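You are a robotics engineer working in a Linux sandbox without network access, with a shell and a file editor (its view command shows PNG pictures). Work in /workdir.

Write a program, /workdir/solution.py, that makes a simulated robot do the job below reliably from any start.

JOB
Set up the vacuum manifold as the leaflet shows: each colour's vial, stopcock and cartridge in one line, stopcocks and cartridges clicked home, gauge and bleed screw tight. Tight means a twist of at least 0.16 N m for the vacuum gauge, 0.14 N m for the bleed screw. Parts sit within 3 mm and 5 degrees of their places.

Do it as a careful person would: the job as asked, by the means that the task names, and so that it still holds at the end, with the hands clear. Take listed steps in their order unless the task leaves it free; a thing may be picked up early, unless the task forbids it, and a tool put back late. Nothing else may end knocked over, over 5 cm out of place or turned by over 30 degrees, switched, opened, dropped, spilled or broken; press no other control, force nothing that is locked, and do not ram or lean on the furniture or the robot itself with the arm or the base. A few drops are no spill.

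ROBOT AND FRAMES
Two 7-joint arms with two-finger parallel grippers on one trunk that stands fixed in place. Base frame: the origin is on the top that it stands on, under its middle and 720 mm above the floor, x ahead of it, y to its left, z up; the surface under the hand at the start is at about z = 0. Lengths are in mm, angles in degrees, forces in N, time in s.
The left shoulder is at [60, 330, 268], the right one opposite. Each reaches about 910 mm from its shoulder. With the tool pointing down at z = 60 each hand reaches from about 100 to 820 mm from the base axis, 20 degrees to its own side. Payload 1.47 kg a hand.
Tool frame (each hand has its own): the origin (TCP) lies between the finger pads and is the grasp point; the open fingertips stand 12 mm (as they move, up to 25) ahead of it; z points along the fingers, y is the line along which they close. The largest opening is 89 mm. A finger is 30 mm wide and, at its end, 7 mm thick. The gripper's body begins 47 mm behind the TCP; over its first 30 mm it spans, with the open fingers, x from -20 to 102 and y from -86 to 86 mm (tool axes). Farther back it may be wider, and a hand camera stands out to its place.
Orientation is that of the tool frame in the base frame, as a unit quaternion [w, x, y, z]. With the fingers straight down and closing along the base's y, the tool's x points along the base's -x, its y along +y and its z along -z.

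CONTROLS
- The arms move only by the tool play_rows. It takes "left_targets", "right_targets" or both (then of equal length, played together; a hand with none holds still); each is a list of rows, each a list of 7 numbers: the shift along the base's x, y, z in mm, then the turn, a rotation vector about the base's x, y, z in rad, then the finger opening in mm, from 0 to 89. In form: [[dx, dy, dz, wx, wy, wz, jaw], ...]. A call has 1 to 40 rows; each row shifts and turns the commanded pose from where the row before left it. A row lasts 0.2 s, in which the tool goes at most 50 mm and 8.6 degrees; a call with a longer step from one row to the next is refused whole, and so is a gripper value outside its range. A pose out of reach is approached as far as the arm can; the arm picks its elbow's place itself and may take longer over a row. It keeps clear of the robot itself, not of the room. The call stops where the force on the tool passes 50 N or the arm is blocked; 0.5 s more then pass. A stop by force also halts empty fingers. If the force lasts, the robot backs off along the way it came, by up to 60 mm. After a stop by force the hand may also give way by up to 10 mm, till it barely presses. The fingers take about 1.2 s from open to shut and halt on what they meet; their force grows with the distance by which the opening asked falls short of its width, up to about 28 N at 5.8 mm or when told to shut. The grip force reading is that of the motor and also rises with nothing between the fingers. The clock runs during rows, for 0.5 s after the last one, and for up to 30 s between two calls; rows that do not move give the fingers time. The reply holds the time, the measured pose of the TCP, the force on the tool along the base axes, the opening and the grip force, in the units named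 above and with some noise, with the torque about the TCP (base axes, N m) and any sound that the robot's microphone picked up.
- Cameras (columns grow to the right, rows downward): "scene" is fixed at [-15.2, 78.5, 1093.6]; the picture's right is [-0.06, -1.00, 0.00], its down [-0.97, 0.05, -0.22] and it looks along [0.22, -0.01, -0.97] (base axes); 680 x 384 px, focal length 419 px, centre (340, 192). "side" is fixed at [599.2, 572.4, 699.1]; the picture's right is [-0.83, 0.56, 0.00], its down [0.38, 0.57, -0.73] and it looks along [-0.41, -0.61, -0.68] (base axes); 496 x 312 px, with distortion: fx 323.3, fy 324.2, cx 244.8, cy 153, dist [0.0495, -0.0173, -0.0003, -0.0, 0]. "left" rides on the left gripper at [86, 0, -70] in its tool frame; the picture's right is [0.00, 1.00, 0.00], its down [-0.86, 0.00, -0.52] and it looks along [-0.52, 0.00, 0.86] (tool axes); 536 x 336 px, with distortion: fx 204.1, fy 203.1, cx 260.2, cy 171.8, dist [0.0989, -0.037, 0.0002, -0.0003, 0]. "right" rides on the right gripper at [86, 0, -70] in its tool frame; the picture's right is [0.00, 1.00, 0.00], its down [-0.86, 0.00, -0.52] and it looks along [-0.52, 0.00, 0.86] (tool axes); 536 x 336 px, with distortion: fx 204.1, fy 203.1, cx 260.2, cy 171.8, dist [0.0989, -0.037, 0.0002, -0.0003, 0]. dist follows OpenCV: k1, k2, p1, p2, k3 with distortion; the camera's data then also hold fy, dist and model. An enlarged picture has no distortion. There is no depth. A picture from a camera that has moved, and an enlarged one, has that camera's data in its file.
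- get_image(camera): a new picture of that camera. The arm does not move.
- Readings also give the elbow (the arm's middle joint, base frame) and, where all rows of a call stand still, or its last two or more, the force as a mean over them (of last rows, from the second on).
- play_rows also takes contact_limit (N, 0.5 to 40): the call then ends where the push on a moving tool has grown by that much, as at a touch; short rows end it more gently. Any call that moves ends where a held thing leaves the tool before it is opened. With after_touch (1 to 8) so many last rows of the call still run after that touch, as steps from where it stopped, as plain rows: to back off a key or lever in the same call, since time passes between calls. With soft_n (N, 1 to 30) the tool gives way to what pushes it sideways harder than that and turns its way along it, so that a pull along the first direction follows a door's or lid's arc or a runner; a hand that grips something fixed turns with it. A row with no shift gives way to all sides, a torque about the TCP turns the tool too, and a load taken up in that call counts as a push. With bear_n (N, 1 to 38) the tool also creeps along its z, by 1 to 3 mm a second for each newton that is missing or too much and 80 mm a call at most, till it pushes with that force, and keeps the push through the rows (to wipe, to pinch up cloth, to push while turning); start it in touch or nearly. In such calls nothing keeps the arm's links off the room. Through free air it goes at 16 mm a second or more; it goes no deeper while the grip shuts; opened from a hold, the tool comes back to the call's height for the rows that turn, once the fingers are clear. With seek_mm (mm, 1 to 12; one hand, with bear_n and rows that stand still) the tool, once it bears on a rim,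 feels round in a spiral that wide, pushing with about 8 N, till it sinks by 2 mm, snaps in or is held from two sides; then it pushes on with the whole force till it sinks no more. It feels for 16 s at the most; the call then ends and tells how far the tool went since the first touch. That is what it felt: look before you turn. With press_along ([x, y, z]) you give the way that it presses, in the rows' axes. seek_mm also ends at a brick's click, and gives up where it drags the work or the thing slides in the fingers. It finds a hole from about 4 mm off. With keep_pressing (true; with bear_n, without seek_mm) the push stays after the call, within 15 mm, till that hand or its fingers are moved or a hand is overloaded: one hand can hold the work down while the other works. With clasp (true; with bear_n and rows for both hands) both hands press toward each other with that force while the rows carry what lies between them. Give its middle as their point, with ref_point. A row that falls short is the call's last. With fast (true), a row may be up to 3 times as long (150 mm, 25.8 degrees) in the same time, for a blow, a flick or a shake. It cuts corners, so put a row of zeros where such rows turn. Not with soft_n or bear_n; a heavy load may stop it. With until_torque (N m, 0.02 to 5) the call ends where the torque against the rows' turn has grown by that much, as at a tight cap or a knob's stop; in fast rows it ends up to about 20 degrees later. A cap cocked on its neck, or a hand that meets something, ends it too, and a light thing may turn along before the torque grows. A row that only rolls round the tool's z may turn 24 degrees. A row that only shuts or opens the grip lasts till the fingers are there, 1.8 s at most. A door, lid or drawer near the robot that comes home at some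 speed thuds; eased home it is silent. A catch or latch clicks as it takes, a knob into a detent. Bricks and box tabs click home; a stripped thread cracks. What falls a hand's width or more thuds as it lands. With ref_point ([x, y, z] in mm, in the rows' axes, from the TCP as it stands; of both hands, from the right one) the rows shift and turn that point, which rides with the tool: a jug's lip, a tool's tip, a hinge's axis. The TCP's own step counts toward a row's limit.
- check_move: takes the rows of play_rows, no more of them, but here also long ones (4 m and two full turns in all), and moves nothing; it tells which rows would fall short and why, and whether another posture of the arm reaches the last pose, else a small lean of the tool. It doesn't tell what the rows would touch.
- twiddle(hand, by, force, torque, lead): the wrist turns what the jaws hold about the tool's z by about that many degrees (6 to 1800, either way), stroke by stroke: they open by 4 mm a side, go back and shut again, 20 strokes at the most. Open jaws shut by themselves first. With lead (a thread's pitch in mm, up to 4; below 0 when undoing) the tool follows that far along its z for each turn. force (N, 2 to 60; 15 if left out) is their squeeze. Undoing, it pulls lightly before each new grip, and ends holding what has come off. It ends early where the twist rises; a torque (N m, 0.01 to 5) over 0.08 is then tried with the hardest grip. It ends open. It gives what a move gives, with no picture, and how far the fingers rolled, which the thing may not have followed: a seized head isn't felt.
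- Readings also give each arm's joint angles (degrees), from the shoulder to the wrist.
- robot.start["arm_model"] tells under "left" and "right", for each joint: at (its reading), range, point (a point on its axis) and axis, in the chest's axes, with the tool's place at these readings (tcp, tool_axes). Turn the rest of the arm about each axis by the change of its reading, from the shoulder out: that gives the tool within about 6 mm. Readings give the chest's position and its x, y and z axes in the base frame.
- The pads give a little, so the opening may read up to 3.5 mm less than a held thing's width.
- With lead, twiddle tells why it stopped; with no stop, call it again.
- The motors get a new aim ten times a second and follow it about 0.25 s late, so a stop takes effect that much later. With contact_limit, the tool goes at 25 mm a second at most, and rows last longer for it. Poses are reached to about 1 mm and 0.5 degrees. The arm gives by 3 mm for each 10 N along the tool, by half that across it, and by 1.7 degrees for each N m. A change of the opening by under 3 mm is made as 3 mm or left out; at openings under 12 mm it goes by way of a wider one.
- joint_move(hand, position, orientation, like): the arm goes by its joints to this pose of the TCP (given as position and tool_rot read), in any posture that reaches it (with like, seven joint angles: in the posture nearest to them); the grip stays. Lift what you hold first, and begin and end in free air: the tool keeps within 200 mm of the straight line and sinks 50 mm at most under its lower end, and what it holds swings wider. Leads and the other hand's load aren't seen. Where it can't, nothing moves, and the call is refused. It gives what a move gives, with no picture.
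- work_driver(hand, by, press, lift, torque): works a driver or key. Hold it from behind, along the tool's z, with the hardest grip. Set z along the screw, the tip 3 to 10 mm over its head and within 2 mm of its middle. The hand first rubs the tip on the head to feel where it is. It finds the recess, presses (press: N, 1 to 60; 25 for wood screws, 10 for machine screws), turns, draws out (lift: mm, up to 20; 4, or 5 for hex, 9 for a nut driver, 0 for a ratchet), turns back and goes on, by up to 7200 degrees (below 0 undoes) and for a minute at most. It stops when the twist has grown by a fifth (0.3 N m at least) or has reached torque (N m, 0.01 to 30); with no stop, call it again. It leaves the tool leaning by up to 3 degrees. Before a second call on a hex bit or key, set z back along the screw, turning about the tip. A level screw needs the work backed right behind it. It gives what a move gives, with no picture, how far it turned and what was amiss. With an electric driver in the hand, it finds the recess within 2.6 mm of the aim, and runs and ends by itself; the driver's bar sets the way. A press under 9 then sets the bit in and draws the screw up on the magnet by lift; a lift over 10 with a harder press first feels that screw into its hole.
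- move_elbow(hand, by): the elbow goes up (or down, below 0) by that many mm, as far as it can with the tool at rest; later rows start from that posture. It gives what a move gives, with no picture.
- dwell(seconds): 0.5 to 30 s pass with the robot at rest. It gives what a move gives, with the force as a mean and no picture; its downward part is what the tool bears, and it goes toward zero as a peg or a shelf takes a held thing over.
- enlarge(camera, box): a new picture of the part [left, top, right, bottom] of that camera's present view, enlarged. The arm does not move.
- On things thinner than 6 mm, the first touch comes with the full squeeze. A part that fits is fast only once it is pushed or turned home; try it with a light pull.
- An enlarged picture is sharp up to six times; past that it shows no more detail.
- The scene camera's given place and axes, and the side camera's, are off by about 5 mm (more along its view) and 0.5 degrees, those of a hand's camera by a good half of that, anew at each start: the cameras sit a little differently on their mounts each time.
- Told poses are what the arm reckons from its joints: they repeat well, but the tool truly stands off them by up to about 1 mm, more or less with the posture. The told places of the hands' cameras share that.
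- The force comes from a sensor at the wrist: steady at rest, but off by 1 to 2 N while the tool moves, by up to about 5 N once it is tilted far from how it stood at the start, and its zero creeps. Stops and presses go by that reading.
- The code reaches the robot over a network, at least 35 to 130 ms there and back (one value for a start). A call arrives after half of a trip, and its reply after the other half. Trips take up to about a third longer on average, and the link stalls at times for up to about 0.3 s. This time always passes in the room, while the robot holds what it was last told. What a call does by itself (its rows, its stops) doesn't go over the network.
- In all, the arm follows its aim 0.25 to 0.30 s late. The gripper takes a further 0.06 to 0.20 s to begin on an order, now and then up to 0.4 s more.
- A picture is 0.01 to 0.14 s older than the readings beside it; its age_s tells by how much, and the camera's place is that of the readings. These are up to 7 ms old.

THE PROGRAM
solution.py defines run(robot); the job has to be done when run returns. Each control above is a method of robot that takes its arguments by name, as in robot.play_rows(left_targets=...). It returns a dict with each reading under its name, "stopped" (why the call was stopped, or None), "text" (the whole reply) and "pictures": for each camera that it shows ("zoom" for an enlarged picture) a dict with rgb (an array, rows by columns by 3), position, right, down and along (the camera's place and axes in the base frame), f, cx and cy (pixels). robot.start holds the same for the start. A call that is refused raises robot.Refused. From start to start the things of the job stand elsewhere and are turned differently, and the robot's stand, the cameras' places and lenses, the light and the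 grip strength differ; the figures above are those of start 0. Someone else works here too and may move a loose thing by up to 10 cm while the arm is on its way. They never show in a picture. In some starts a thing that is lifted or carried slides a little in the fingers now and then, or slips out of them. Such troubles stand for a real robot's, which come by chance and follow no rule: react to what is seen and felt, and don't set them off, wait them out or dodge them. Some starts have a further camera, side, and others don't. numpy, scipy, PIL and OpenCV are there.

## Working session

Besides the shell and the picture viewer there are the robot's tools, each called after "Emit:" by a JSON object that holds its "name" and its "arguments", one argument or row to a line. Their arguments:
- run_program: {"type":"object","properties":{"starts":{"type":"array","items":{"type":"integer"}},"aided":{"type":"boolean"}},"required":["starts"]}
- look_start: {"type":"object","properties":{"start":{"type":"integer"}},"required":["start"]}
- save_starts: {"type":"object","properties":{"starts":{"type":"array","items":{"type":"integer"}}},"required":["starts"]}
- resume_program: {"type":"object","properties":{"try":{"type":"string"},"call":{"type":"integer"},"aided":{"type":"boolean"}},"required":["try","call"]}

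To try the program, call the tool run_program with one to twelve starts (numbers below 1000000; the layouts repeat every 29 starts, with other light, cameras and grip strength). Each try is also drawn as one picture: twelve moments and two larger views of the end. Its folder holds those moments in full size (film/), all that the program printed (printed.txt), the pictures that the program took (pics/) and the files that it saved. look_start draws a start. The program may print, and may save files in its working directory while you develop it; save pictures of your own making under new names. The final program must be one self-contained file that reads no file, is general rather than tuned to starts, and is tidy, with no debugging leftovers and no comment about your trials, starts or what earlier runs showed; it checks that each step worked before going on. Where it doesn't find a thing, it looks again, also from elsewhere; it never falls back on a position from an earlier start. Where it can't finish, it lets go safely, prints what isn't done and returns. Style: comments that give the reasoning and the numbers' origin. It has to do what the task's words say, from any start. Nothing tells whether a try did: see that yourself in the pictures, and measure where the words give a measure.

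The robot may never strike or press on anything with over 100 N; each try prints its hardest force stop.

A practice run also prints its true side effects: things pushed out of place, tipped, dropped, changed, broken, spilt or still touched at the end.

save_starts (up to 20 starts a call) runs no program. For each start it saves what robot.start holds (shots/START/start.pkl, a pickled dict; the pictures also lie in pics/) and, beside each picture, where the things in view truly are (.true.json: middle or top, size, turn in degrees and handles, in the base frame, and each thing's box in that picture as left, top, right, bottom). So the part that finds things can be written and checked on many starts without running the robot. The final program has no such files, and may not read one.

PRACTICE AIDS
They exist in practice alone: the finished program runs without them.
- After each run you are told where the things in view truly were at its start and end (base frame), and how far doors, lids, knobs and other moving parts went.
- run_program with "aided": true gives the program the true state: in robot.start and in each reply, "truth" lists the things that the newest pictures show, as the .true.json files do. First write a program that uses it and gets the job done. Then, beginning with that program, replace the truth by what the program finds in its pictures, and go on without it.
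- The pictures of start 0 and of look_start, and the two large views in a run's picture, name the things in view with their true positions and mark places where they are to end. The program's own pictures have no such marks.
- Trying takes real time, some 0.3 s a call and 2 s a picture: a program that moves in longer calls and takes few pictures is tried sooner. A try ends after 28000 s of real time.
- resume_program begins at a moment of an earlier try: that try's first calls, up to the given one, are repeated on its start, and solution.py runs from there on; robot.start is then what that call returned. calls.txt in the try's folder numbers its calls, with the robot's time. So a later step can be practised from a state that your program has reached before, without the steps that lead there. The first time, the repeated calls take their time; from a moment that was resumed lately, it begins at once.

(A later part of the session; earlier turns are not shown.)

```bash
cd /workdir && cat dev/src/07_job.py
```

```text
# ---------------------------------------------------------------------------------------------
# The job
# ---------------------------------------------------------------------------------------------

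LIGHT_PUSH = 5      # well over the force sensor's error
FIRM_PUSH = 22      # the push fits click home at 10 to 15 N
PITCH = 0.9         # about that of both threads, which take three to six turns


def caught(part, width, gap):
    """Whether the fingers have stopped on the part. The pads give by up to 3.5 mm, and they may
    miss a stopcock's lever and close on its 13 mm body."""
    return (13 if part.kind == "stopcock" else width) - 4 < gap < width + 2


def centred(part, grip, gap):
    """The grip with the part's stem where the shut pads leave it: midway, but for a lever."""
    offset = -np.sign(grip[1, 0]) * max(gap - 13, 0) / 2 * (part.kind == "stopcock")
    return shifted(grip, (offset - place(grip, part.stem + part.length * Z)[1]) * Y)


class Job:
    def __init__(self, robot):
        room, readings = Room(), dict(robot.start)
        self.arms = left, right = [Arm(robot, name, room, readings) for name in ("left", "right")]
        left.other, right.other = right, left
        self.room, self.scout = room, Scout(room, self.arms)
        self.planner = Planner(self.scout)
        self.attempt = None     # the part, arm and tool pose now being tried
        self.slack = set()      # the screws that have been set in but aren't yet tight
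        self.misses = 0         # how often the present grip has let its part down

    def holder(self, part):
        return next((arm for arm in self.arms if arm.load is part), None)

    def undone(self, parts):
        return [p for p in parts if p not in self.scout.home or p in self.slack]

    # -- single stages

    def pick(self, part, aside=False):
        scout = self.scout
        before = part.pose
        side = 0 if before is None else before[1, 3]
        scout.examine(part, min(self.arms, key=lambda arm: -arm.side * side))
        offset = (part.pose - scout.seat(part, 0))[:3, 3]
        if part in self.slack and norm(offset[:2]) < 4 and abs(offset[2]) < part.mouth:
            return scout.home.add(part)     # it is in its port after all, and would take the lid along
        self.planner.known.clear()
        plan = self.planner.picking(part, aside)
        tries = sum(p is part and norm((tool[:3, 3] - part.middle)[:2]) < 45 for p, _, tool in self.planner.failures)
        if plan is None or tries % 3 == 2:
            raking = self.planner.raking(part)
            if raking:
                return self.rake(part, raking)
        if plan is None:
            return self.make_room(part, aside)
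        note('PICK', part.name, plan.arm.name, plan.use, 'cost', plan.cost, 'tool', plan.way[0], 'w', plan.width, plan.opening, 'grip', plan.grip, error(part, part.pose))  # DEV
        arm, pose = plan.arm, part.pose
        self.attempt = part, arm, plan.way[0]
        arm.set_fingers(plan.opening)
        arm.approach(plan)
        # A last look, with this arm's own error in it, also shows if the part was moved meanwhile.
        round_ = abs(pose[2, 2]) > 0.95 and len(part.spins) > 1
        seen = scout.track(part, [arm.camera.look(part.middle, 2 * part.shape.radius + 60)],
                           (5, 5, 0.05, 0.05, 0.05, 0.05 if round_ else 8), 0.4)
        tool = part.pose @ inverse(plan.grip)
        # Where something spoils the view from here, it must do that the part has twice been found there.
        stayed = before is not None and norm(before[:3, 3] - pose[:3, 3]) < 2 and self.planner.distrust(*self.attempt)
        if norm(tool[:3, 3] - plan.way[0][:3, 3]) > 3.5 or not (seen or stayed):
            raise Setback(f"the {part.name} isn't where it was")
        arm.glide(tool @ frame(-55 * Z))
        short = arm.feel(tool)
        if short > 3:
            raise Setback(f"the fingers met something on their way to the {part.name}")
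        arm.set_fingers(0)
        # A part that was met askew may turn square to the pads.
        if not (caught(part, plan.width, arm.gap) or (plan.use == "lay aside" and arm.gap > 9)):
            arm.set_fingers(plan.opening)
            raise Setback(f"the fingers didn't get the {part.name} right")
        arm.load, arm.grip, part.pose = part, inverse(arm.pose) @ part.pose, None
        arm.grip[1, 3] = plan.grip[1, 3]
        if plan.use != "lay aside":
            arm.grip = centred(part, arm.grip, arm.gap)
        self.misses = 2 * (plan.use == "lay aside")
        arm.withdraw()

    def rake(self, part, plan):
        arm = plan.arm
        note('RAKE', part.name, arm.name, 'cost', plan.cost, plan.way[0], *plan.sweep)  # DEV
        self.attempt = part, arm, plan.way[0]
        arm.set_fingers(0)
        arm.approach(plan)
        if arm.feel(plan.way[0]) > 3 or any(arm.feel(goal, 6) > 10 for goal in plan.sweep):
            raise Setback(f"the fingers met something while they pushed the {part.name} clear")
        part.pose = shifted(part.pose, 1.15 * (plan.sweep[1] - plan.sweep[0])[:3, 3])
        self.planner.failures.append(self.attempt)      # should the part have stayed, push another way
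        arm.withdraw()

    def make_room(self, part, aside):
        """No grip fits: lay the nearest loose neighbour aside."""
        near = [p for p in self.scout.loose() if p is not part and p.pose is not None
                and p.distance(part.middle) < part.shape.radius + 50]
        if aside or not near:
            raise Setback(f"the fingers have no room at the {part.name}")
        self.pick(min(near, key=lambda p: p.distance(part.middle)), aside=True)

    def lay_aside(self, arm):
        part, plan = arm.load, self.planner.staging(arm)
        if plan is None:
            raise Setback(f"there is no room to lay the {part.name} down")
        note('ASIDE', part.name, arm.name, plan.way[0])  # DEV
        self.planner.poor_grips.append((part, arm.grip))
        self.attempt = part, arm, plan.way[0]
        arm.approach(plan)
        unloaded = arm.read("ft_force")
        # A part that touches down aslant swivels flat between the pads as the hand goes on down.
        arm.feel(shifted(plan.way[0], -3 * Z), 8)
        if plan.spare > 5:
            arm.feel(shifted(plan.way[0], -plan.spare * Z), max(8 - (arm.read("ft_force") - unloaded)[2], 1))
        arm.ease(unloaded)
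        self.let_go(arm, arm.pose @ arm.grip)

    def let_go(self, arm, pose, margin=ROOMY):
        arm.load.pose, arm.load = pose, None
        arm.set_fingers(arm.gap + 2 * margin)
        arm.withdraw()

    def pass_over(self, giver, plan):
        scout, part, taker, held = self.scout, giver.load, giver.other, plan.held
        note('PASS', part.name, giver.name, plan.tool, 'cost', plan.cost, 'grip', held.grip)  # DEV
        self.attempt = part, giver, plan.tool
        taker.set_fingers(held.width + 2 * ROOMY)
        giver.travel(plan.postures[0])
        taker.travel(plan.postures[1])
        start, views = taker.pose, [scout.look_at_load(giver, giver)]
        try:
            for ahead in (25, 0):
                views.insert(0, scout.look_at_load(taker, giver))
                if scout.fit_grip(giver, views) is None:
                    raise Setback(f"the {part.name} isn't seen in the hand")
                goal = self.planner.taking(giver, held)
                if goal is None or not taker.reaches(goal @ frame(-ahead * Z)):
                    raise Setback(f"the other hand can't get at the {part.name}")
                taker.glide(goal @ frame(-25 * Z))
            if taker.feel(goal) > 2.5:
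                raise Setback(f"the hands met before the {part.name} was reached")
            grip = inverse(taker.pose) @ giver.pose @ giver.grip
            taker.set_fingers(0)
            if not caught(part, held.width, taker.gap):
                raise Setback(f"the other hand didn't get the {part.name} right")
        except Setback:
            taker.set_fingers(held.width + 2 * ROOMY)
            taker.glide(start)
            raise
        # The pads set the part square to them.
        axes, top = axes_along(grip[:3, 2] * (1, 0, 1), grip[:3, 0]), part.length * Z
        grip = frame(place(grip, top) - axes @ top, axes)
        taker.load, taker.grip, giver.load, self.misses = part, centred(part, grip, taker.gap), None, 0
        giver.set_fingers(giver.gap + 2 * ROOMY)
        giver.glide(giver.pose @ frame(-80 * Z))
        giver.park()

    def set_in(self, arm, plan):
        scout, part = self.scout, arm.load
        note('SET', part.name, arm.name, plan.way[0], 'cost', plan.cost)  # DEV
        self.attempt = part, arm, plan.way[0]
        arm.approach(plan)
        if part is scout.lid:       # held over the tank, it would hide the rings
            arm.glide(shifted(arm.pose, 10 * Z - 70 * scout.tank.pose[:3, 1]))
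        scout.follow(arm, place(scout.seat(part, 0), part.mouth * Z if part is not scout.lid else -45 * Z))
        scout.check_grip(arm)
        seat = scout.seat(part, plan.spin)
        tool = seat @ inverse(arm.grip)
        if angle(tool[:3, 2], plan.way[0][:3, 2]) > 5 or norm(tool[:3, 3] - plan.way[0][:3, 3]) > 12:
            note('SLID', part.name)  # DEV
            return      # it has slid in the fingers; the next stage plans for the grip as it is now

        def tip():
            return (arm.pose @ arm.grip)[:3, 3] - seat[:3, 3]

        arm.glide(shifted(tool, plan.way[1][:3, 3] - plan.way[0][:3, 3]))
        arm.call("dwell", seconds=0.5)
        unloaded = arm.read("ft_force")
        if arm.feel(shifted(tool, (part.mouth + 4) * Z)) > 3:
            raise Setback(f"something is in the way of the {part.name}")
        arm.nudge(-tip() * (1, 1, 0))
        # A cartridge's tip is a close fit. The bleed screw's thread stops it 5 mm short of its seat.
        heard = arm.press(12 if part.kind == "cartridge" else LIGHT_PUSH, unloaded)
        entered = 6.2 if part.kind == "bleed" else min(part.mouth - 3, 4.5)
        note('  light', part.kind, tip())  # DEV
        if tip()[2] > entered and "snap" not in heard:      # it may be on the hole's rim
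            heard += arm.press(9, unloaded, seek_mm=4)
            note('  seek', part.kind, tip())  # DEV
        done = tip()[2] < entered
        if part.kind == "stopcock" and "snap" not in heard:
            arm.ease(unloaded)
            self.aim_lever(arm, seat)
        if part.kind in ("stopcock", "cartridge"):
            for _ in range(2):
                if "snap" not in heard and tip()[2] < part.mouth:
                    heard += arm.press(FIRM_PUSH, unloaded)
                    note('  firm', part.kind, tip())  # DEV
            done = "snap" in heard
        arm.ease(unloaded)
        if not (done or (part.kind not in ("vial", "lid") and self.holds_fast(arm, seat[:3, 3]))):
            raise Setback(f"the {part.name} didn't go in")
        if part.kind == "vial":
            self.stand_up(arm)
        if part.kind in TORQUES:
            self.slack.add(part)
        scout.home.add(part)
        self.let_go(arm, seat, plan.margin)
        if part.kind in ("vial", "lid"):
            self.confirm(arm, part)
        else: arm.camera.look(part.middle, 150); note('HOME', part.name, error(part, seat))  # DEV

    def holds_fast(self, arm, port):
        """Whether a part that seems not to be in is in after all; it would carry the lid off.

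        The wrist hardly feels so light a load, so rise by 10 mm and see if the lid comes along.
        """
        start, before = arm.pose, self.scout.sight_manifold(arm.camera.look(port, 170))
        arm.glide(shifted(start, 10 * Z), step=3)
        after = self.scout.sight_manifold(arm.camera.look(port, 170))
        note('  HOLDS', before, after)  # DEV
        if before is None or (after is not None and norm(place(after @ inverse(before), port) - port) < 3):
            return False
        arm.glide(start, step=2)
        return True

    def aim_lever(self, arm, seat):
        """A stopcock clicks home at any turn, and it may have turned while it found its port."""
        for _ in range(3):
            pose = self.scout.fit_lever(arm.load, arm.pose @ arm.grip, [self.scout.look_at_load(arm, arm)])
            arm.grip, lever = inverse(arm.pose) @ pose, seat[:3, :3].T @ pose[:3, 0]
            off = np.degrees(np.arctan2(lever[1], lever[0]))
            note('  lever', off)  # DEV
            if abs(off) < 1.5:
                return
            arm.glide(*turned_copies(arm.pose, Z, [-off], arm.grip[:3, 3]))

    def stand_up(self, arm):
        """Only its ring holds a vial, so it stays at whatever slant it is let go."""
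        for _ in range(2):
            score, pose = self.scout.fit_in_ring(arm.load, [self.scout.look_at_load(arm, arm)])
            if score < IN_RING or angle(pose[:3, 2], Z) < 2.5:
                return
            arm.grip = inverse(arm.pose) @ pose
            upright = frame(self.scout.seat(arm.load, 0)[:3, 3] + Z / 2, axes_along(Z, pose[:3, 0]))
            note('STAND UP', arm.load.name)  # DEV
            arm.glide(upright @ inverse(arm.grip))

    def tighten(self, part):
        """Turn a screw in by a good three turns at most, from a fresh grip that is deep and central."""
        scout, held = self.scout, top_hold(part, 90, part.head)
        plans = [(self.planner.seating(arm, part, held.grip, held.width), arm) for arm in self.arms]
        plans = [(plan.cost + norm(arm.pose[:3, 3] - part.middle) / 500, plan, arm) for plan, arm in plans if plan]
        if not plans:
            raise Setback(f"neither hand can get at the {part.name}")
        _, plan, arm = min(plans, key=lambda p: p[0])
        note('TIGHTEN', part.name, arm.name, plan.way[0], 'cost', plan.cost)  # DEV
        self.attempt = part, arm, plan.way[0]
        arm.set_fingers(held.width + 2 * ROOMY)
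        arm.approach(plan)
        scout.follow(arm, part.middle)
        tool = scout.seat(part, plan.spin) @ inverse(held.grip)
        arm.glide(shifted(tool, plan.way[1][:3, 3] - plan.way[0][:3, 3]))
        if arm.feel(tool) > 3:
            raise Setback(f"the fingers met something on their way to the {part.name}")
        arm.set_fingers(0)
        if not caught(part, held.width, arm.gap):
            arm.set_fingers(held.width + 2 * ROOMY)
            scout.home.remove(part)
            raise Setback(f"the {part.name} isn't in its port")
        reply = arm.call("twiddle", hand=arm.name, by=1200, force=15, torque=TORQUES[part.kind], lead=PITCH)
        arm.opening = arm.gap
        if "rose to the torque" in reply["text"]:
            self.slack.remove(part)
        arm.withdraw()

    def confirm(self, arm, part):
        """See that a vial or the lid sits right; the other parts click, or come tight."""
        scout, seat = self.scout, part.pose
        view = arm.camera.look(part.middle, 2 * part.shape.radius + 60)
        if part.kind == "vial":
            score, part.pose = scout.fit_in_ring(part, [view])
            right = score > IN_RING and angle(part.pose[:3, 2], Z) < 3.5
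        else:
            right = scout.track(part, [view], (3, 3, 0.05, 0.05, 0.05, 1), 0.35) and norm((part.pose - seat)[:3, 3]) < 3
        note('CONFIRM', part.name, right)  # DEV
        if not right:
            scout.home.remove(part)
            raise Setback(f"the {part.name} doesn't sit right")
        part.pose = seat

    # -- the whole

    def advance(self, part):
        """Bring the part one stage nearer to its place."""
        planner = self.planner
        planner.known.clear()
        arm = next((arm for arm in self.arms if arm.load), None)
        if arm is None:
            return self.tighten(part) if part in self.scout.home else self.pick(part)
        if arm.load is part and self.misses < 2:
            seating = planner.seating(arm, part, arm.grip, arm.gap)
            if seating:
                return self.set_in(arm, seating)
            meeting = angle(arm.grip[:3, 2], -Z) > 55 and planner.meeting(arm, part, arm.grip, arm.gap)
            if meeting:
                return self.pass_over(arm, meeting)
        self.lay_aside(arm)

    def recover(self, setback):
        """After a setback: see whether the load is still there, and get into free air."""
        print(setback)
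        note('SETBACK', setback)  # DEV
        if self.attempt and setback.blame:
            self.planner.failures.append(self.attempt)
        self.misses += setback.blame
        for arm in self.arms:
            if arm.load:
                arm.set_fingers(0)
                if arm.gap < 5:     # it has slipped out: start to look for it under the hand
                    note('DROPPED', arm.load.name, arm.pose)  # DEV
                    arm.load.pose, arm.load = levelled(arm.pose @ arm.grip, 0), None
                    arm.call("dwell", seconds=2)
            try:
                arm.withdraw()
            except Setback as further:
                print(further)

    def do_step(self, parts):
        """Set these parts in, those with most room first; says whether all are home."""
        scout, stages = self.scout, dict.fromkeys(parts, 0)

        def crowding(part):
            return 0 if part.pose is None else -self.room.distance(part.middle[None], (part, *scout.holders), 150)[0]

        while True:
            # A part takes three stages, or five if it is laid aside first. The rest is for setbacks.
            waiting = [p for p in self.undone(parts) if stages[p] < 24]
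            if not waiting:
                return not self.undone(parts)
            part = min(waiting, key=lambda p: (not self.holder(p), stages[p] // 6, p not in self.slack, crowding(p)))
            stages[part] += 1
            self.attempt = None
            try:
                self.advance(part)
            except Setback as setback:
                stages[part] += 1
                self.recover(setback)

    def clear_away(self):
        for arm in self.arms:
            try:
                if arm.load:
                    self.planner.known.clear()
                    self.lay_aside(arm)
                arm.withdraw()
                arm.park()
            except Setback as setback:
                print(setback)

    def look_around(self):
        for _ in range(3):
            try:
                return self.scout.survey()
            except Setback as setback:
                self.recover(setback)
        return False

    def work(self):
        scout = self.scout
        if self.look_around():
            for kinds in (("vial",), ("lid",), ("gauge", "bleed"), ("stopcock",), ("cartridge",)):
                if not self.do_step([p for p in scout.parts + [scout.lid] if p.kind in kinds]):
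                    break
        self.clear_away()
        missing = [p.name for p in self.undone(scout.parts + [scout.lid])]
        print("Not done: " + ", ".join(missing) if missing else "The manifold is set up.")


def run(robot):
    Job(robot).work()
```

```bash
cd /workdir && cat dev/src/04_robot.py
```

```text
# ---------------------------------------------------------------------------------------------
# The robot: hands, arms and cameras
# ---------------------------------------------------------------------------------------------

CAMERA_PLACE = np.array([86.3, 0, -70.3])       # in the tool's frame
HAND_SHAPES = {}


def finger_reach(opening):
    """How far the fingertips stand ahead of the TCP; each finger swings on a 55 mm link."""
    return np.sqrt(55 ** 2 - (max(opening - 18, 0) / 2) ** 2) - 29.5


def hand_shape(opening):
    """The hand at this opening in the tool's frame, and points on its surface."""
    opening = round(opening)
    if opening not in HAND_SHAPES:
        pad, tip, knuckle = opening / 2, finger_reach(opening), 56 + 0.34 * opening
        fingers = [Solid((-width, width), sorted((side * inner, side * outer)), (tip - far, tip - near))
                   for side in (-1, 1) for width, inner, outer, near, far in (
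                       (15, pad, pad + 7, 0, 16), (16, pad, pad + 13, 16, 34),
                       (16, pad, pad + 18, 34, 70), (8, pad + 18, pad + 31, 42, 58),
                       (8, pad + 18, knuckle, 58, 95))]
        body = [Solid((-23, 23), (-53, 53), (-80, -47)), Solid((-33, 33), (-54, 54), (-150, -80)),
                Solid((-53, -33), (-20, 20), (-140, -78)),                  # the cable's socket
                Solid((70, 112), (-24, 24), (-104, -50), clear=True),       # the camera
                Solid((33, 70), (-10, 10), (-135, -95), clear=True)]        # and its bracket
        points = np.concatenate([s.surface(7.6) for s in fingers] + [s.surface(16) for s in body])
        HAND_SHAPES[opening] = Shape(*fingers, *body), points
    return HAND_SHAPES[opening]


class Room:
    """What is known to stand on the bench."""

    def __init__(self):
        # The trunk is a foot, a plate and a mast that leans back by 16 degrees.
        self.things = [
            Thing("trunk", Shape(cylinder(46, (0, 90)), Solid((-115, 73), (-33, 33), (84, 110))), frame()),
            Thing("mast", Shape(Solid((-18, 18), (-28, 28), (0, 950))), frame((0, 0, 105), turn(Y, -16)))]

    def distance(self, points, skip=(), within=40):
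        """Each point's distance from the nearest thing, cut off at within."""
        nearest = np.full(points.shape[:-1], float(within))
        for thing in self.things:
            if thing.pose is not None and thing not in skip:
                near = norm(points - thing.middle) < thing.shape.radius + within
                if near.any():
                    nearest[near] = np.minimum(nearest[near], thing.distance(points[near]))
        return nearest


class Camera:
    def __init__(self, arm, lens):
        self.arm, self.lens = arm, lens
        self.size = np.array(lens["rgb"].shape[1::-1])
        self.correction = np.eye(4)     # from its told place to its true one
        self.gains = None

    def balance(self, rgb):
        """Gains that take the colour cast out; the first view is mostly of the blue-grey bench."""
        if self.gains is None:
            bench = np.median(rgb, (0, 1))
            self.gains = np.float32(bench.mean() / bench * (0.94, 1, 1.04))
        return self.gains

    def enlarge(self, middle, zoom):
        size = self.size / zoom
        corner = np.clip(middle - size / 2, 0, self.size - size)
        box = [int(v) for v in (*corner, *(corner + size))]
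        reply = self.arm.robot.enlarge(camera=self.arm.name, box=box)
        keep_truth(reply)  # DEV
        return reply["pictures"]["zoom"]

    def panorama(self):
        """All that lies above the fingers in the picture, at about 1 mm a pixel from 500 mm."""
        return View([self.enlarge(self.size * (u, v), 2.5)
                     for v in (0.2, 0.53) for u in (0.2, 0.5, 0.8)], self)

    def look(self, point, span):
        """A view that is span mm high where the point is."""
        lens, tool = self.lens, self.arm.pose
        mount = frame(CAMERA_PLACE, turn(Y, -31.2) @ turn(Z, 90))
        p = place(inverse(tool @ mount), point)
        flat = p[:2] / max(p[2], 1)
        spread = min(flat @ flat, 2)
        k1, k2 = lens["dist"][:2] if "dist" in lens else (0, 0)
        middle = lens["f"] * flat * (1 + k1 * spread + k2 * spread ** 2) + (lens["cx"], lens["cy"])
        zoom = np.clip(self.size[1] * p[2] / (lens["f"] * span), 1.05, 6)
        return View([self.enlarge(middle, zoom)], self)


def spin(radians, axis):
    return Rotation.from_rotvec(np.multiply.outer(radians, axis)).as_matrix()


class Arm:
    # The links as arm_model gives them, each in the frame of the joint before it, mm.
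    UPPER, FORE, HAND = np.array([[52.5, 0, 293], [-77.5, 0, 342.5], [-76, 0, 246.8]])
    FLIP = np.diag([-1.0, -1, 1])
    # Balls that cover the arm: four from the shoulder to the elbow, four down the forearm, the
    # wrist, and two behind the hand.
    RADII = np.array([72, 62, 62, 72, 55, 50, 48, 48, 56, 46, 44])
    ENDS, END_RADII = np.array([(0, 0, -95), CAMERA_PLACE]), (55, 35)      # the gripper's body and the camera
    HIGH = 100          # joint moves keep the hand this high, over anything small and unnoticed
    SHORT = 0.8         # rad: over so short a way, rows and joint moves take the links about alike

    def __init__(self, robot, name, room, readings):
        self.robot, self.name, self.room, self.readings = robot, name, room, readings
        model = robot.start["arm_model"][name]
        self.shoulder = np.array(robot.start["chest position"]) + model["point"][0]
        self.side = np.sign(self.shoulder[1])
        self.resting_place = self.shoulder * (1, 1, 0) + (170, self.side * 380, 400)     # out of all views
        self.limits = np.radians(model["range"])
        # Folded farther than this, the elbow or the wrist would meet the arm itself; and with the
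        # upper arm leaning farther back, joint_move tends to pick quite another posture.
        self.limits[1, 0], self.limits[3, 1], self.limits[5, 1] = np.radians([-62, 171, 142])
        # The left arm counts its four rolling joints the other way round.
        self.signs = np.array([-self.side, 1] * 3 + [-self.side])
        # The column and its cable socket, with the few mm that the controller keeps from them.
        self.base = Thing("base", Shape(cylinder(66, (0, 24)), cylinder(71, (24, 330)),
                                        Solid((-105, 0), (-40, 40), (0, 85))),
                          frame(self.shoulder * (1, 1, 0)))
        room.things.append(self.base)
        self.camera = Camera(self, robot.start["pictures"][name])
        self.opening = min(self.gap, 89)
        self.other = None
        self.load = self.grip = None        # the part in the hand, and its pose in the tool's frame

    # -- readings

    def read(self, key):
        return np.array(self.readings[f"{self.name}_{key}"], float)

    @property
    def pose(self):
        return frame(self.read("position"), Rotation.from_quat(np.roll(self.read("tool_rot"), -1)).as_matrix())

    @property
    def joints(self):
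        return np.radians(self.read("joint angles")) * self.signs

    @property
    def gap(self):
        return float(self.read("finger_gap"))

    def call(self, control, **arguments):
        try:
            reply = getattr(self.robot, control)(**arguments)
        except self.robot.Refused as refusal:
            raise NoWay(f"{control} was refused: {refusal}") from None
        self.readings.update(reply)
        trace(self, control, arguments, reply)  # DEV
        return reply

    # -- kinematics

    def forward(self, q):
        """The tool's pose and the balls' middles, for one posture or many."""
        upper = spin(q[..., 0], Z) @ spin(q[..., 1], Y) @ spin(q[..., 2], Z)
        fore = upper @ spin(q[..., 3], Y)
        hand = fore @ spin(q[..., 4], Z) @ spin(q[..., 5], Y)
        elbow = self.shoulder + upper @ self.UPPER
        wrist = elbow + fore @ self.FORE
        tool = np.tile(np.eye(4), q.shape[:-1] + (1, 1))
        tool[..., :3, :3], tool[..., :3, 3] = hand @ spin(q[..., 6], Z) @ self.FLIP, wrist + hand @ self.HAND
        balls = ([self.shoulder + upper[..., 2] * k for k in (0, 100, 200)] + [elbow]
                 + [wrist - fore[..., 2] * k for k in (300, 225, 150, 75, 0)]
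                 + [tool[..., :3, 3] - hand[..., 2] * k for k in (250, 185)])
        return tool, np.stack(balls, -2)

    def solutions(self, tool):
        """All postures for a pose: with the last joint given, the other six follow in closed form."""
        q7 = np.radians(np.arange(-168, 169, 2.0))
        hand = tool[:3, :3] @ self.FLIP @ spin(-q7, Z)
        span, pivot = tool[:3, 3] - hand @ self.HAND - self.shoulder, hand[:, :, 1]
        a, b = norm(self.UPPER), norm(self.FORE)
        found = []
        with np.errstate(invalid="ignore", divide="ignore"):
            # The elbow's angle follows from the wrist's distance. The forearm then has to lie
            # square to the sixth joint's axis, which leaves two ways.
            q4 = (np.arccos(np.clip((norm(span) ** 2 - a * a - b * b) / (2 * a * b), -1, 1))
                  + np.arctan2(*self.UPPER[::2]) - np.arctan2(*self.FORE[::2]))
            inner = spin(-q4, Y) @ self.UPPER + self.FORE
            flat = span - (span * pivot).sum(1)[:, None] * pivot
            cosine = np.where(norm(span) < a + b - 8, inner[:, 2] / norm(flat), np.nan)[:, None]
            for way, over in itertools.product((1, -1), repeat=2):
                z = cosine * unit(flat) + way * np.sqrt(1 - cosine ** 2) * np.cross(pivot, unit(flat))
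                x = (span - inner[:, 2:] * z) / inner[:, :1]
                fore = np.stack([x, np.cross(z, x), z], -1)
                u, w = fore @ spin(-q4, Y), fore.transpose(0, 2, 1) @ hand
                found.append(np.stack([
                    np.arctan2(over * u[:, 1, 2], over * u[:, 0, 2]), over * np.arccos(u[:, 2, 2]),
                    np.arctan2(over * u[:, 2, 1], -over * u[:, 2, 0]), q4,
                    np.arctan2(-w[:, 0, 1], w[:, 1, 1]), np.arctan2(-w[:, 2, 0], w[:, 2, 2]), q7], 1))
        q = np.concatenate(found)
        return q[(self.slack(q) > np.radians(5)).all(1)]

    def slack(self, q):
        return np.minimum(q - self.limits[:, 0], self.limits[:, 1] - q)

    def link_clearance(self, q, beside=None):
        """For each posture, how far the links stay from the room, from the arm's own upper part
        and from the other arm, if that one's posture is given."""
        tool, balls = self.forward(q)
        room = self.room.distance(balls, (self.base, self.load), 100) - self.RADII
        column = self.base.distance(balls[:, 6:]) - self.RADII[6:]
        ends = tool[:, None, :3, 3] + self.ENDS @ tool[:, :3, :3].transpose(0, 2, 1)
        lower, radii = np.concatenate([balls[:, 7:], ends], 1), np.r_[self.RADII[7:], self.END_RADII]
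        own = norm(lower[:, :, None] - balls[:, None, :3]) - radii[:, None] - self.RADII[:3]
        # The controller keeps all but the camera a further 80 mm from the other arm's column.
        gaps = [room.min(1), column.min(1), own.min((1, 2)), (balls[..., 2] - self.RADII).min(1) - 20,
                (self.other.base.distance(lower) - radii - (80, 80, 80, 80, 80, 40)).min(1)]
        if beside is not None:
            tool, others = self.other.forward(beside)
            others, radii = np.r_[others, place(tool, self.ENDS)], np.r_[self.RADII, self.END_RADII]
            gaps.append((norm(balls[:, :, None] - others) - self.RADII[:, None] - radii).min((1, 2)) - 15)
        return np.min(gaps, 0)

    def posture(self, tool, like=None, beside=None):
        """The best clear posture for a pose, or None. Like another, or else the least contorted."""
        q = self.solutions(tool)
        if len(q):
            if like is None:
                cost = self.strain(q) + 0.15 * np.abs(q - self.joints).max(1)
            else:
                cost = norm(q - like)
            q = q[np.argsort(cost)][:150]
            q = q[self.link_clearance(q, beside) > 0]
        return q[0] if len(q) else None

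    def strain(self, q):
        """Low with the elbow up, the forearm unrolled and every joint well within its range."""
        tight, sideways = np.maximum(0.45 - self.slack(q), 0), np.sin(q[..., 1]) * np.sin(q[..., 2])
        return 0.6 * q[..., 2] ** 2 + 2 * sideways ** 2 + 0.3 * q[..., 4] ** 2 + 4 * (tight ** 2).sum(-1)

    def postures(self, tools, beside=None):
        """Postures along a short way through these poses, each near the one before; or None."""
        chain = [self.posture(tools[0], None, beside)]
        for tool in tools[1:]:
            if chain[-1] is not None:
                q = self.posture(tool, chain[-1], beside)
                chain.append(q if q is not None and np.abs(q - chain[-1]).max() < 0.9 else None)
        return None if chain[-1] is None else chain

    def outline(self):
        """Points on the hand and on what it holds, in the tool's frame."""
        points = hand_shape(self.gap)[1]
        return np.r_[points, place(self.grip, self.load.shape.surface(12))] if self.load else points

    def bodies(self):
        """The hand and what it holds, where they are now."""
        hand = Thing("hand", hand_shape(self.gap)[0], self.pose)
        return [hand, Thing("load", self.load.shape, hand.pose @ self.grip)] if self.load else [hand]

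    def clearance_from(self, points):
        """How far these points stay from this arm as it stands, with its hand and load."""
        gaps = [(norm(points[:, None] - self.forward(self.joints)[1]) - self.RADII).min()]
        if norm(points - self.read("position")).min() < 220:
            gaps += [body.distance(points).min() for body in self.bodies()]
        return min(gaps)

    # -- moves by the joints

    def sweep(self, q, outline, berth):
        """For each posture in turn: the clearance of the whole arm, and the hand's lowest point."""
        links = self.link_clearance(q, self.other.joints) + 15
        for tool, gap in zip(self.forward(q)[0], links):
            points = place(tool, outline)
            yield min(gap, self.room.distance(points, within=25).min(),
                      self.other.clearance_from(points[::3]) - berth), points[:, 2].min()

    def stations(self, q, rolls, count):
        """Postures to go by, near this one: raised, drawn in, tucked in high up, and chance ones."""
        tool, chance = self.forward(q)[0], np.random.default_rng(0)
        outward = (tool[:3, 3] - self.shoulder) * (1, 1, 0)
        steps = [rise * Z + draw * (unit(outward) * 380 - outward) for rise in (60, 140, 260) for draw in (0, 0.6)]
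        steps += list(chance.uniform((-90, -90, 30), (90, 90, 200), (count // 3, 3)))
        found = [self.posture(shifted(tool, step), q) for step in steps]
        found += [np.array([np.arctan2(outward[1], outward[0]), -0.6, 0, 2.15, 0, 1.59, roll]) for roll in rolls]
        found += list(q + chance.normal(0, 0.35, (count, 7)))
        # High up, or with the tool pointing up, joint_move is apt to refuse.
        return [v for v in found if v is not None and self.slack(v).min() > 0.05
                and (self.forward(v)[0][2, 2:] < (0.1, 500)).all()]

    def route(self, goal, berth, declined, margin, count):
        """Postures that lead to the goal on straight lines in joint space, or None."""
        start, outline = self.joints, self.outline()
        gaps, lows = zip(*self.sweep(np.array([start, goal]), outline, berth))
        if gaps[1] < 3:
            return None

        def clear(a, b):
            if any(norm(b - q) < 0.3 and (np.abs(b - a).max() > self.SHORT or norm(a - p) < 0.05) for p, q in declined):
                return False
            count = int(norm(np.diff(self.forward(np.linspace(a, b, 6))[0][:, :3, 3], axis=0)).sum() / 18
                        + np.abs(b - a).max() / 0.15) + 3
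            q = np.linspace(a, b, count)
            q = q[np.argsort(np.abs(np.arange(count) - count / 2) % 4, kind="stable")]
            # An end that lies close to something lowers the demands, but only in its own vicinity.
            away = np.stack([norm(q - start), norm(q - goal)], 1)
            need_gap = np.minimum((np.array(gaps) - 1 + 20 * away).min(1), margin)
            need_low = np.minimum((np.array(lows) - 3 + 60 * away).min(1), self.HIGH)
            return all(gap >= g and low >= h for (gap, low), g, h in
                       zip(self.sweep(q, outline, berth), need_gap, need_low))

        if clear(start, goal):
            return [goal]
        stations = [goal] + [q for end in (start, goal)
                             for q in self.stations(end, (start[6], goal[6]), count) if clear(q, q)]
        waiting = set(range(len(stations)))

        def leg(way, k):
            yield norm(stations[k] - way[-1]) + norm(goal - stations[k]) - norm(goal - way[-1]) + 0.3 * (k > 0)
            if k not in waiting or not clear(way[-1], stations[k]):
                return None
            waiting.remove(k)
            way = way + [stations[k]]
            return [leg(way, j) for j in waiting] if k else SimpleNamespace(way=way[1:])

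        plan = cheapest(leg([start], k) for k in range(1, len(stations)))
        return plan and plan.way

    def travel(self, goal):
        """Go to a posture. The other arm makes way where it comes near and holds nothing."""
        if not (self.other.load or self.other.parked):
            try:
                return self.take_route(goal, 60)
            except NoWay:
                self.other.park()
        self.take_route(goal)

    def take_route(self, goal, berth=10):
        """Follow a route, and work out another where the controller doesn't keep to it."""
        declined, target = [], self.forward(goal)[0]
        for _ in range(5):
            # A roomy way if there is one, or else a closer search for one that will just do.
            route = self.route(goal, berth, declined, 14, 12) or berth < 60 and self.route(goal, berth, declined, 7, 30)
            if not route:
                break
            missed = next((q for q in route if not self.swing(q)), goal)
            declined.append((self.joints, missed))
            if norm(place(inverse(target) @ self.pose, 100 * np.eye(3)) - 100 * np.eye(3)).max() < 10:
                return
        raise NoWay(f"the {self.name} arm has no clear way")

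    def swing(self, goal):
        """A joint move, in halves where it would stray more than joint_move allows; says whether
        the arm ended in about this posture."""
        start = self.joints
        way = self.forward(np.linspace(start, goal, 9))[0]
        tips, span = way[:, :3, 3], np.abs(goal - start).max()
        if (norm(tips - np.linspace(tips[0], tips[-1], 9)).max() > 150
                or tips[:, 2].min() < tips[[0, -1], 2].min() - 35):
            return self.swing((start + goal) / 2) and self.swing(goal)
        if span < 0.005:
            return True
        try:
            reply = self.call("joint_move", hand=self.name, position=tips[-1].tolist(),
                              orientation=np.roll(Rotation.from_matrix(way[-1, :3, :3]).as_quat(), 1).tolist(),
                              like=(np.degrees(goal) * self.signs).tolist())
            if reply["stopped"]:
                raise Setback(f"the {self.name} arm was stopped on its way: {reply['stopped']}")
        except NoWay:
            # What is refused whole often goes piece by piece. Rows go nearer to the robot than
            # joint moves, but leave the elbow to the controller, so they serve only for a short way.
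            note('REFUSED', self.name, np.degrees(start).round(), np.degrees(goal).round(), tips[-1], way[-1, :3, 2], 'other', np.degrees(self.other.joints).round())  # DEV
            if span > self.SHORT:
                return self.swing((start + goal) / 2) and self.swing(goal)
            if not self.reaches(*way[1:]):
                return False
            self.glide(*way[1:], step=45)
        return np.abs(self.joints - goal).max() < 0.45

    @property
    def parked(self):
        return norm(self.pose[:3, 3] - self.resting_place) < 20

    def park(self):
        """Swing out to the arm's own side, if there is a way."""
        options = [self.posture(frame(self.resting_place, pointing_down(yaw))) for yaw in range(0, 360, 45)]
        options = sorted((q for q in options if q is not None), key=lambda q: np.abs(q - self.joints).max() + self.strain(q))
        for q in options[:3]:
            with contextlib.suppress(NoWay):
                if not self.parked:
                    self.take_route(q)

    # -- moves along lines

    def rows(self, *goals, step=25, swivel=7):
        """Rows that lead through these poses, none longer than step or turning more than swivel."""
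        rows = []
        for start, goal in zip((self.pose,) + goals, goals):
            shift = goal[:3, 3] - start[:3, 3]
            twist = Rotation.from_matrix(goal[:3, :3] @ start[:3, :3].T).as_rotvec()
            count = int(max(norm(shift) / step, np.degrees(norm(twist)) / swivel)) + 1
            rows += [[*(shift / count).tolist(), *(twist / count).tolist(), float(self.opening)]] * count
        return rows

    def play(self, rows, **options):
        return self.call("play_rows", **{f"{self.name}_targets": rows}, **options)

    def reaches(self, *goals):
        """Whether the controller can take the tool through these poses on straight lines."""
        rows = self.rows(*goals, step=200, swivel=60)
        return "short" not in self.call("check_move", **{f"{self.name}_targets": rows})["text"]

    def glide(self, *goals, step=25):
        rows = self.rows(*goals, step=step)
        for k in range(0, len(rows), 40):
            reply = self.play(rows[k:k + 40])
            if reply["stopped"]:
                raise Setback(f"the {self.name} hand was stopped: {reply['stopped']}")

    def approach(self, plan):
        """Come down a plan's way as far as its last pose but one, with the other arm well clear."""
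        points = np.r_[self.forward(plan.posture)[1], place(plan.way[0], self.outline()[::5])]
        if not self.other.load and self.other.clearance_from(points) < 120:
            self.other.park()
        self.travel(plan.posture)
        if not self.reaches(*plan.way[1::-1]):
            raise NoWay(f"the {self.name} arm can't reach all the way")
        self.glide(plan.way[1])

    def withdraw(self):
        """Leave a tight place, upward or back along the tool, whichever leaves more room."""
        outline, way = self.outline(), [self.pose]

        def gap(tool):
            return self.room.distance(place(tool, outline)).min()

        while len(way) < 14 and (gap(way[-1]) < 14 or place(way[-1], outline)[:, 2].min() < 50):
            steps = [shifted(way[-1], 14 * unit(Z - k * way[0][:3, 2])) for k in (0, 1, 1000)]
            gaps = [min(gap(step), 8) - 0.3 * k for k, step in enumerate(steps)]
            way.append(steps[np.argmax(gaps)])
        if way[1:]:
            self.glide(*way[1:])

    def feel(self, goal, limit=4):
        """Go gently till something is touched; gives how far from the goal the tool stopped.

        A stop takes 0.25 s to act, so the last 10 mm, where a touch is likely, are taken slowly.
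        """
        step = goal[:3, 3] - self.pose[:3, 3]
        last = unit(step) * min(norm(step), 10)
        rows = self.rows(shifted(goal, -last), step=max(4, norm(step) / 30))
        self.play(rows + [[*(last / 6).tolist(), 0, 0, 0, float(self.opening)]] * 6, contact_limit=limit)
        return norm(goal[:3, 3] - self.pose[:3, 3])

    def nudge(self, step):
        self.play([[*np.asarray(step, float).tolist(), 0, 0, 0, float(self.opening)]])

    def press(self, force, unloaded, **options):
        """Creep straight down till the hand bears this force; gives what the replies said.

        The hand gives way to a side force of a third of that, so a chamfer can guide the part in.
        """
        text = ""
        for _ in range(4):
            reply = self.play([[0, 0, 0, 0, 0, 0, float(self.opening)]] * 10, bear_n=force,
                              press_along=[0, 0, -1], **(options or dict(soft_n=max(force / 3, 2))))
            text += reply["text"]
            if (self.read("ft_force") - unloaded)[2] > 0.7 * force or reply["stopped"]:
                break
        return text

    def ease(self, unloaded):
        """Take a push off again, or the hand would spring forward on letting go."""
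        for _ in range(3):
            force = self.read("ft_force") - unloaded
            if force[2] < 2.5:
                break
            self.nudge((force - Z) * (0.1, 0.1, 0.25))      # a little under the arm's give, in mm per N

    def set_fingers(self, opening):
        self.opening = min(opening, 89)
        self.play([[0, 0, 0, 0, 0, 0, float(self.opening)]])
```

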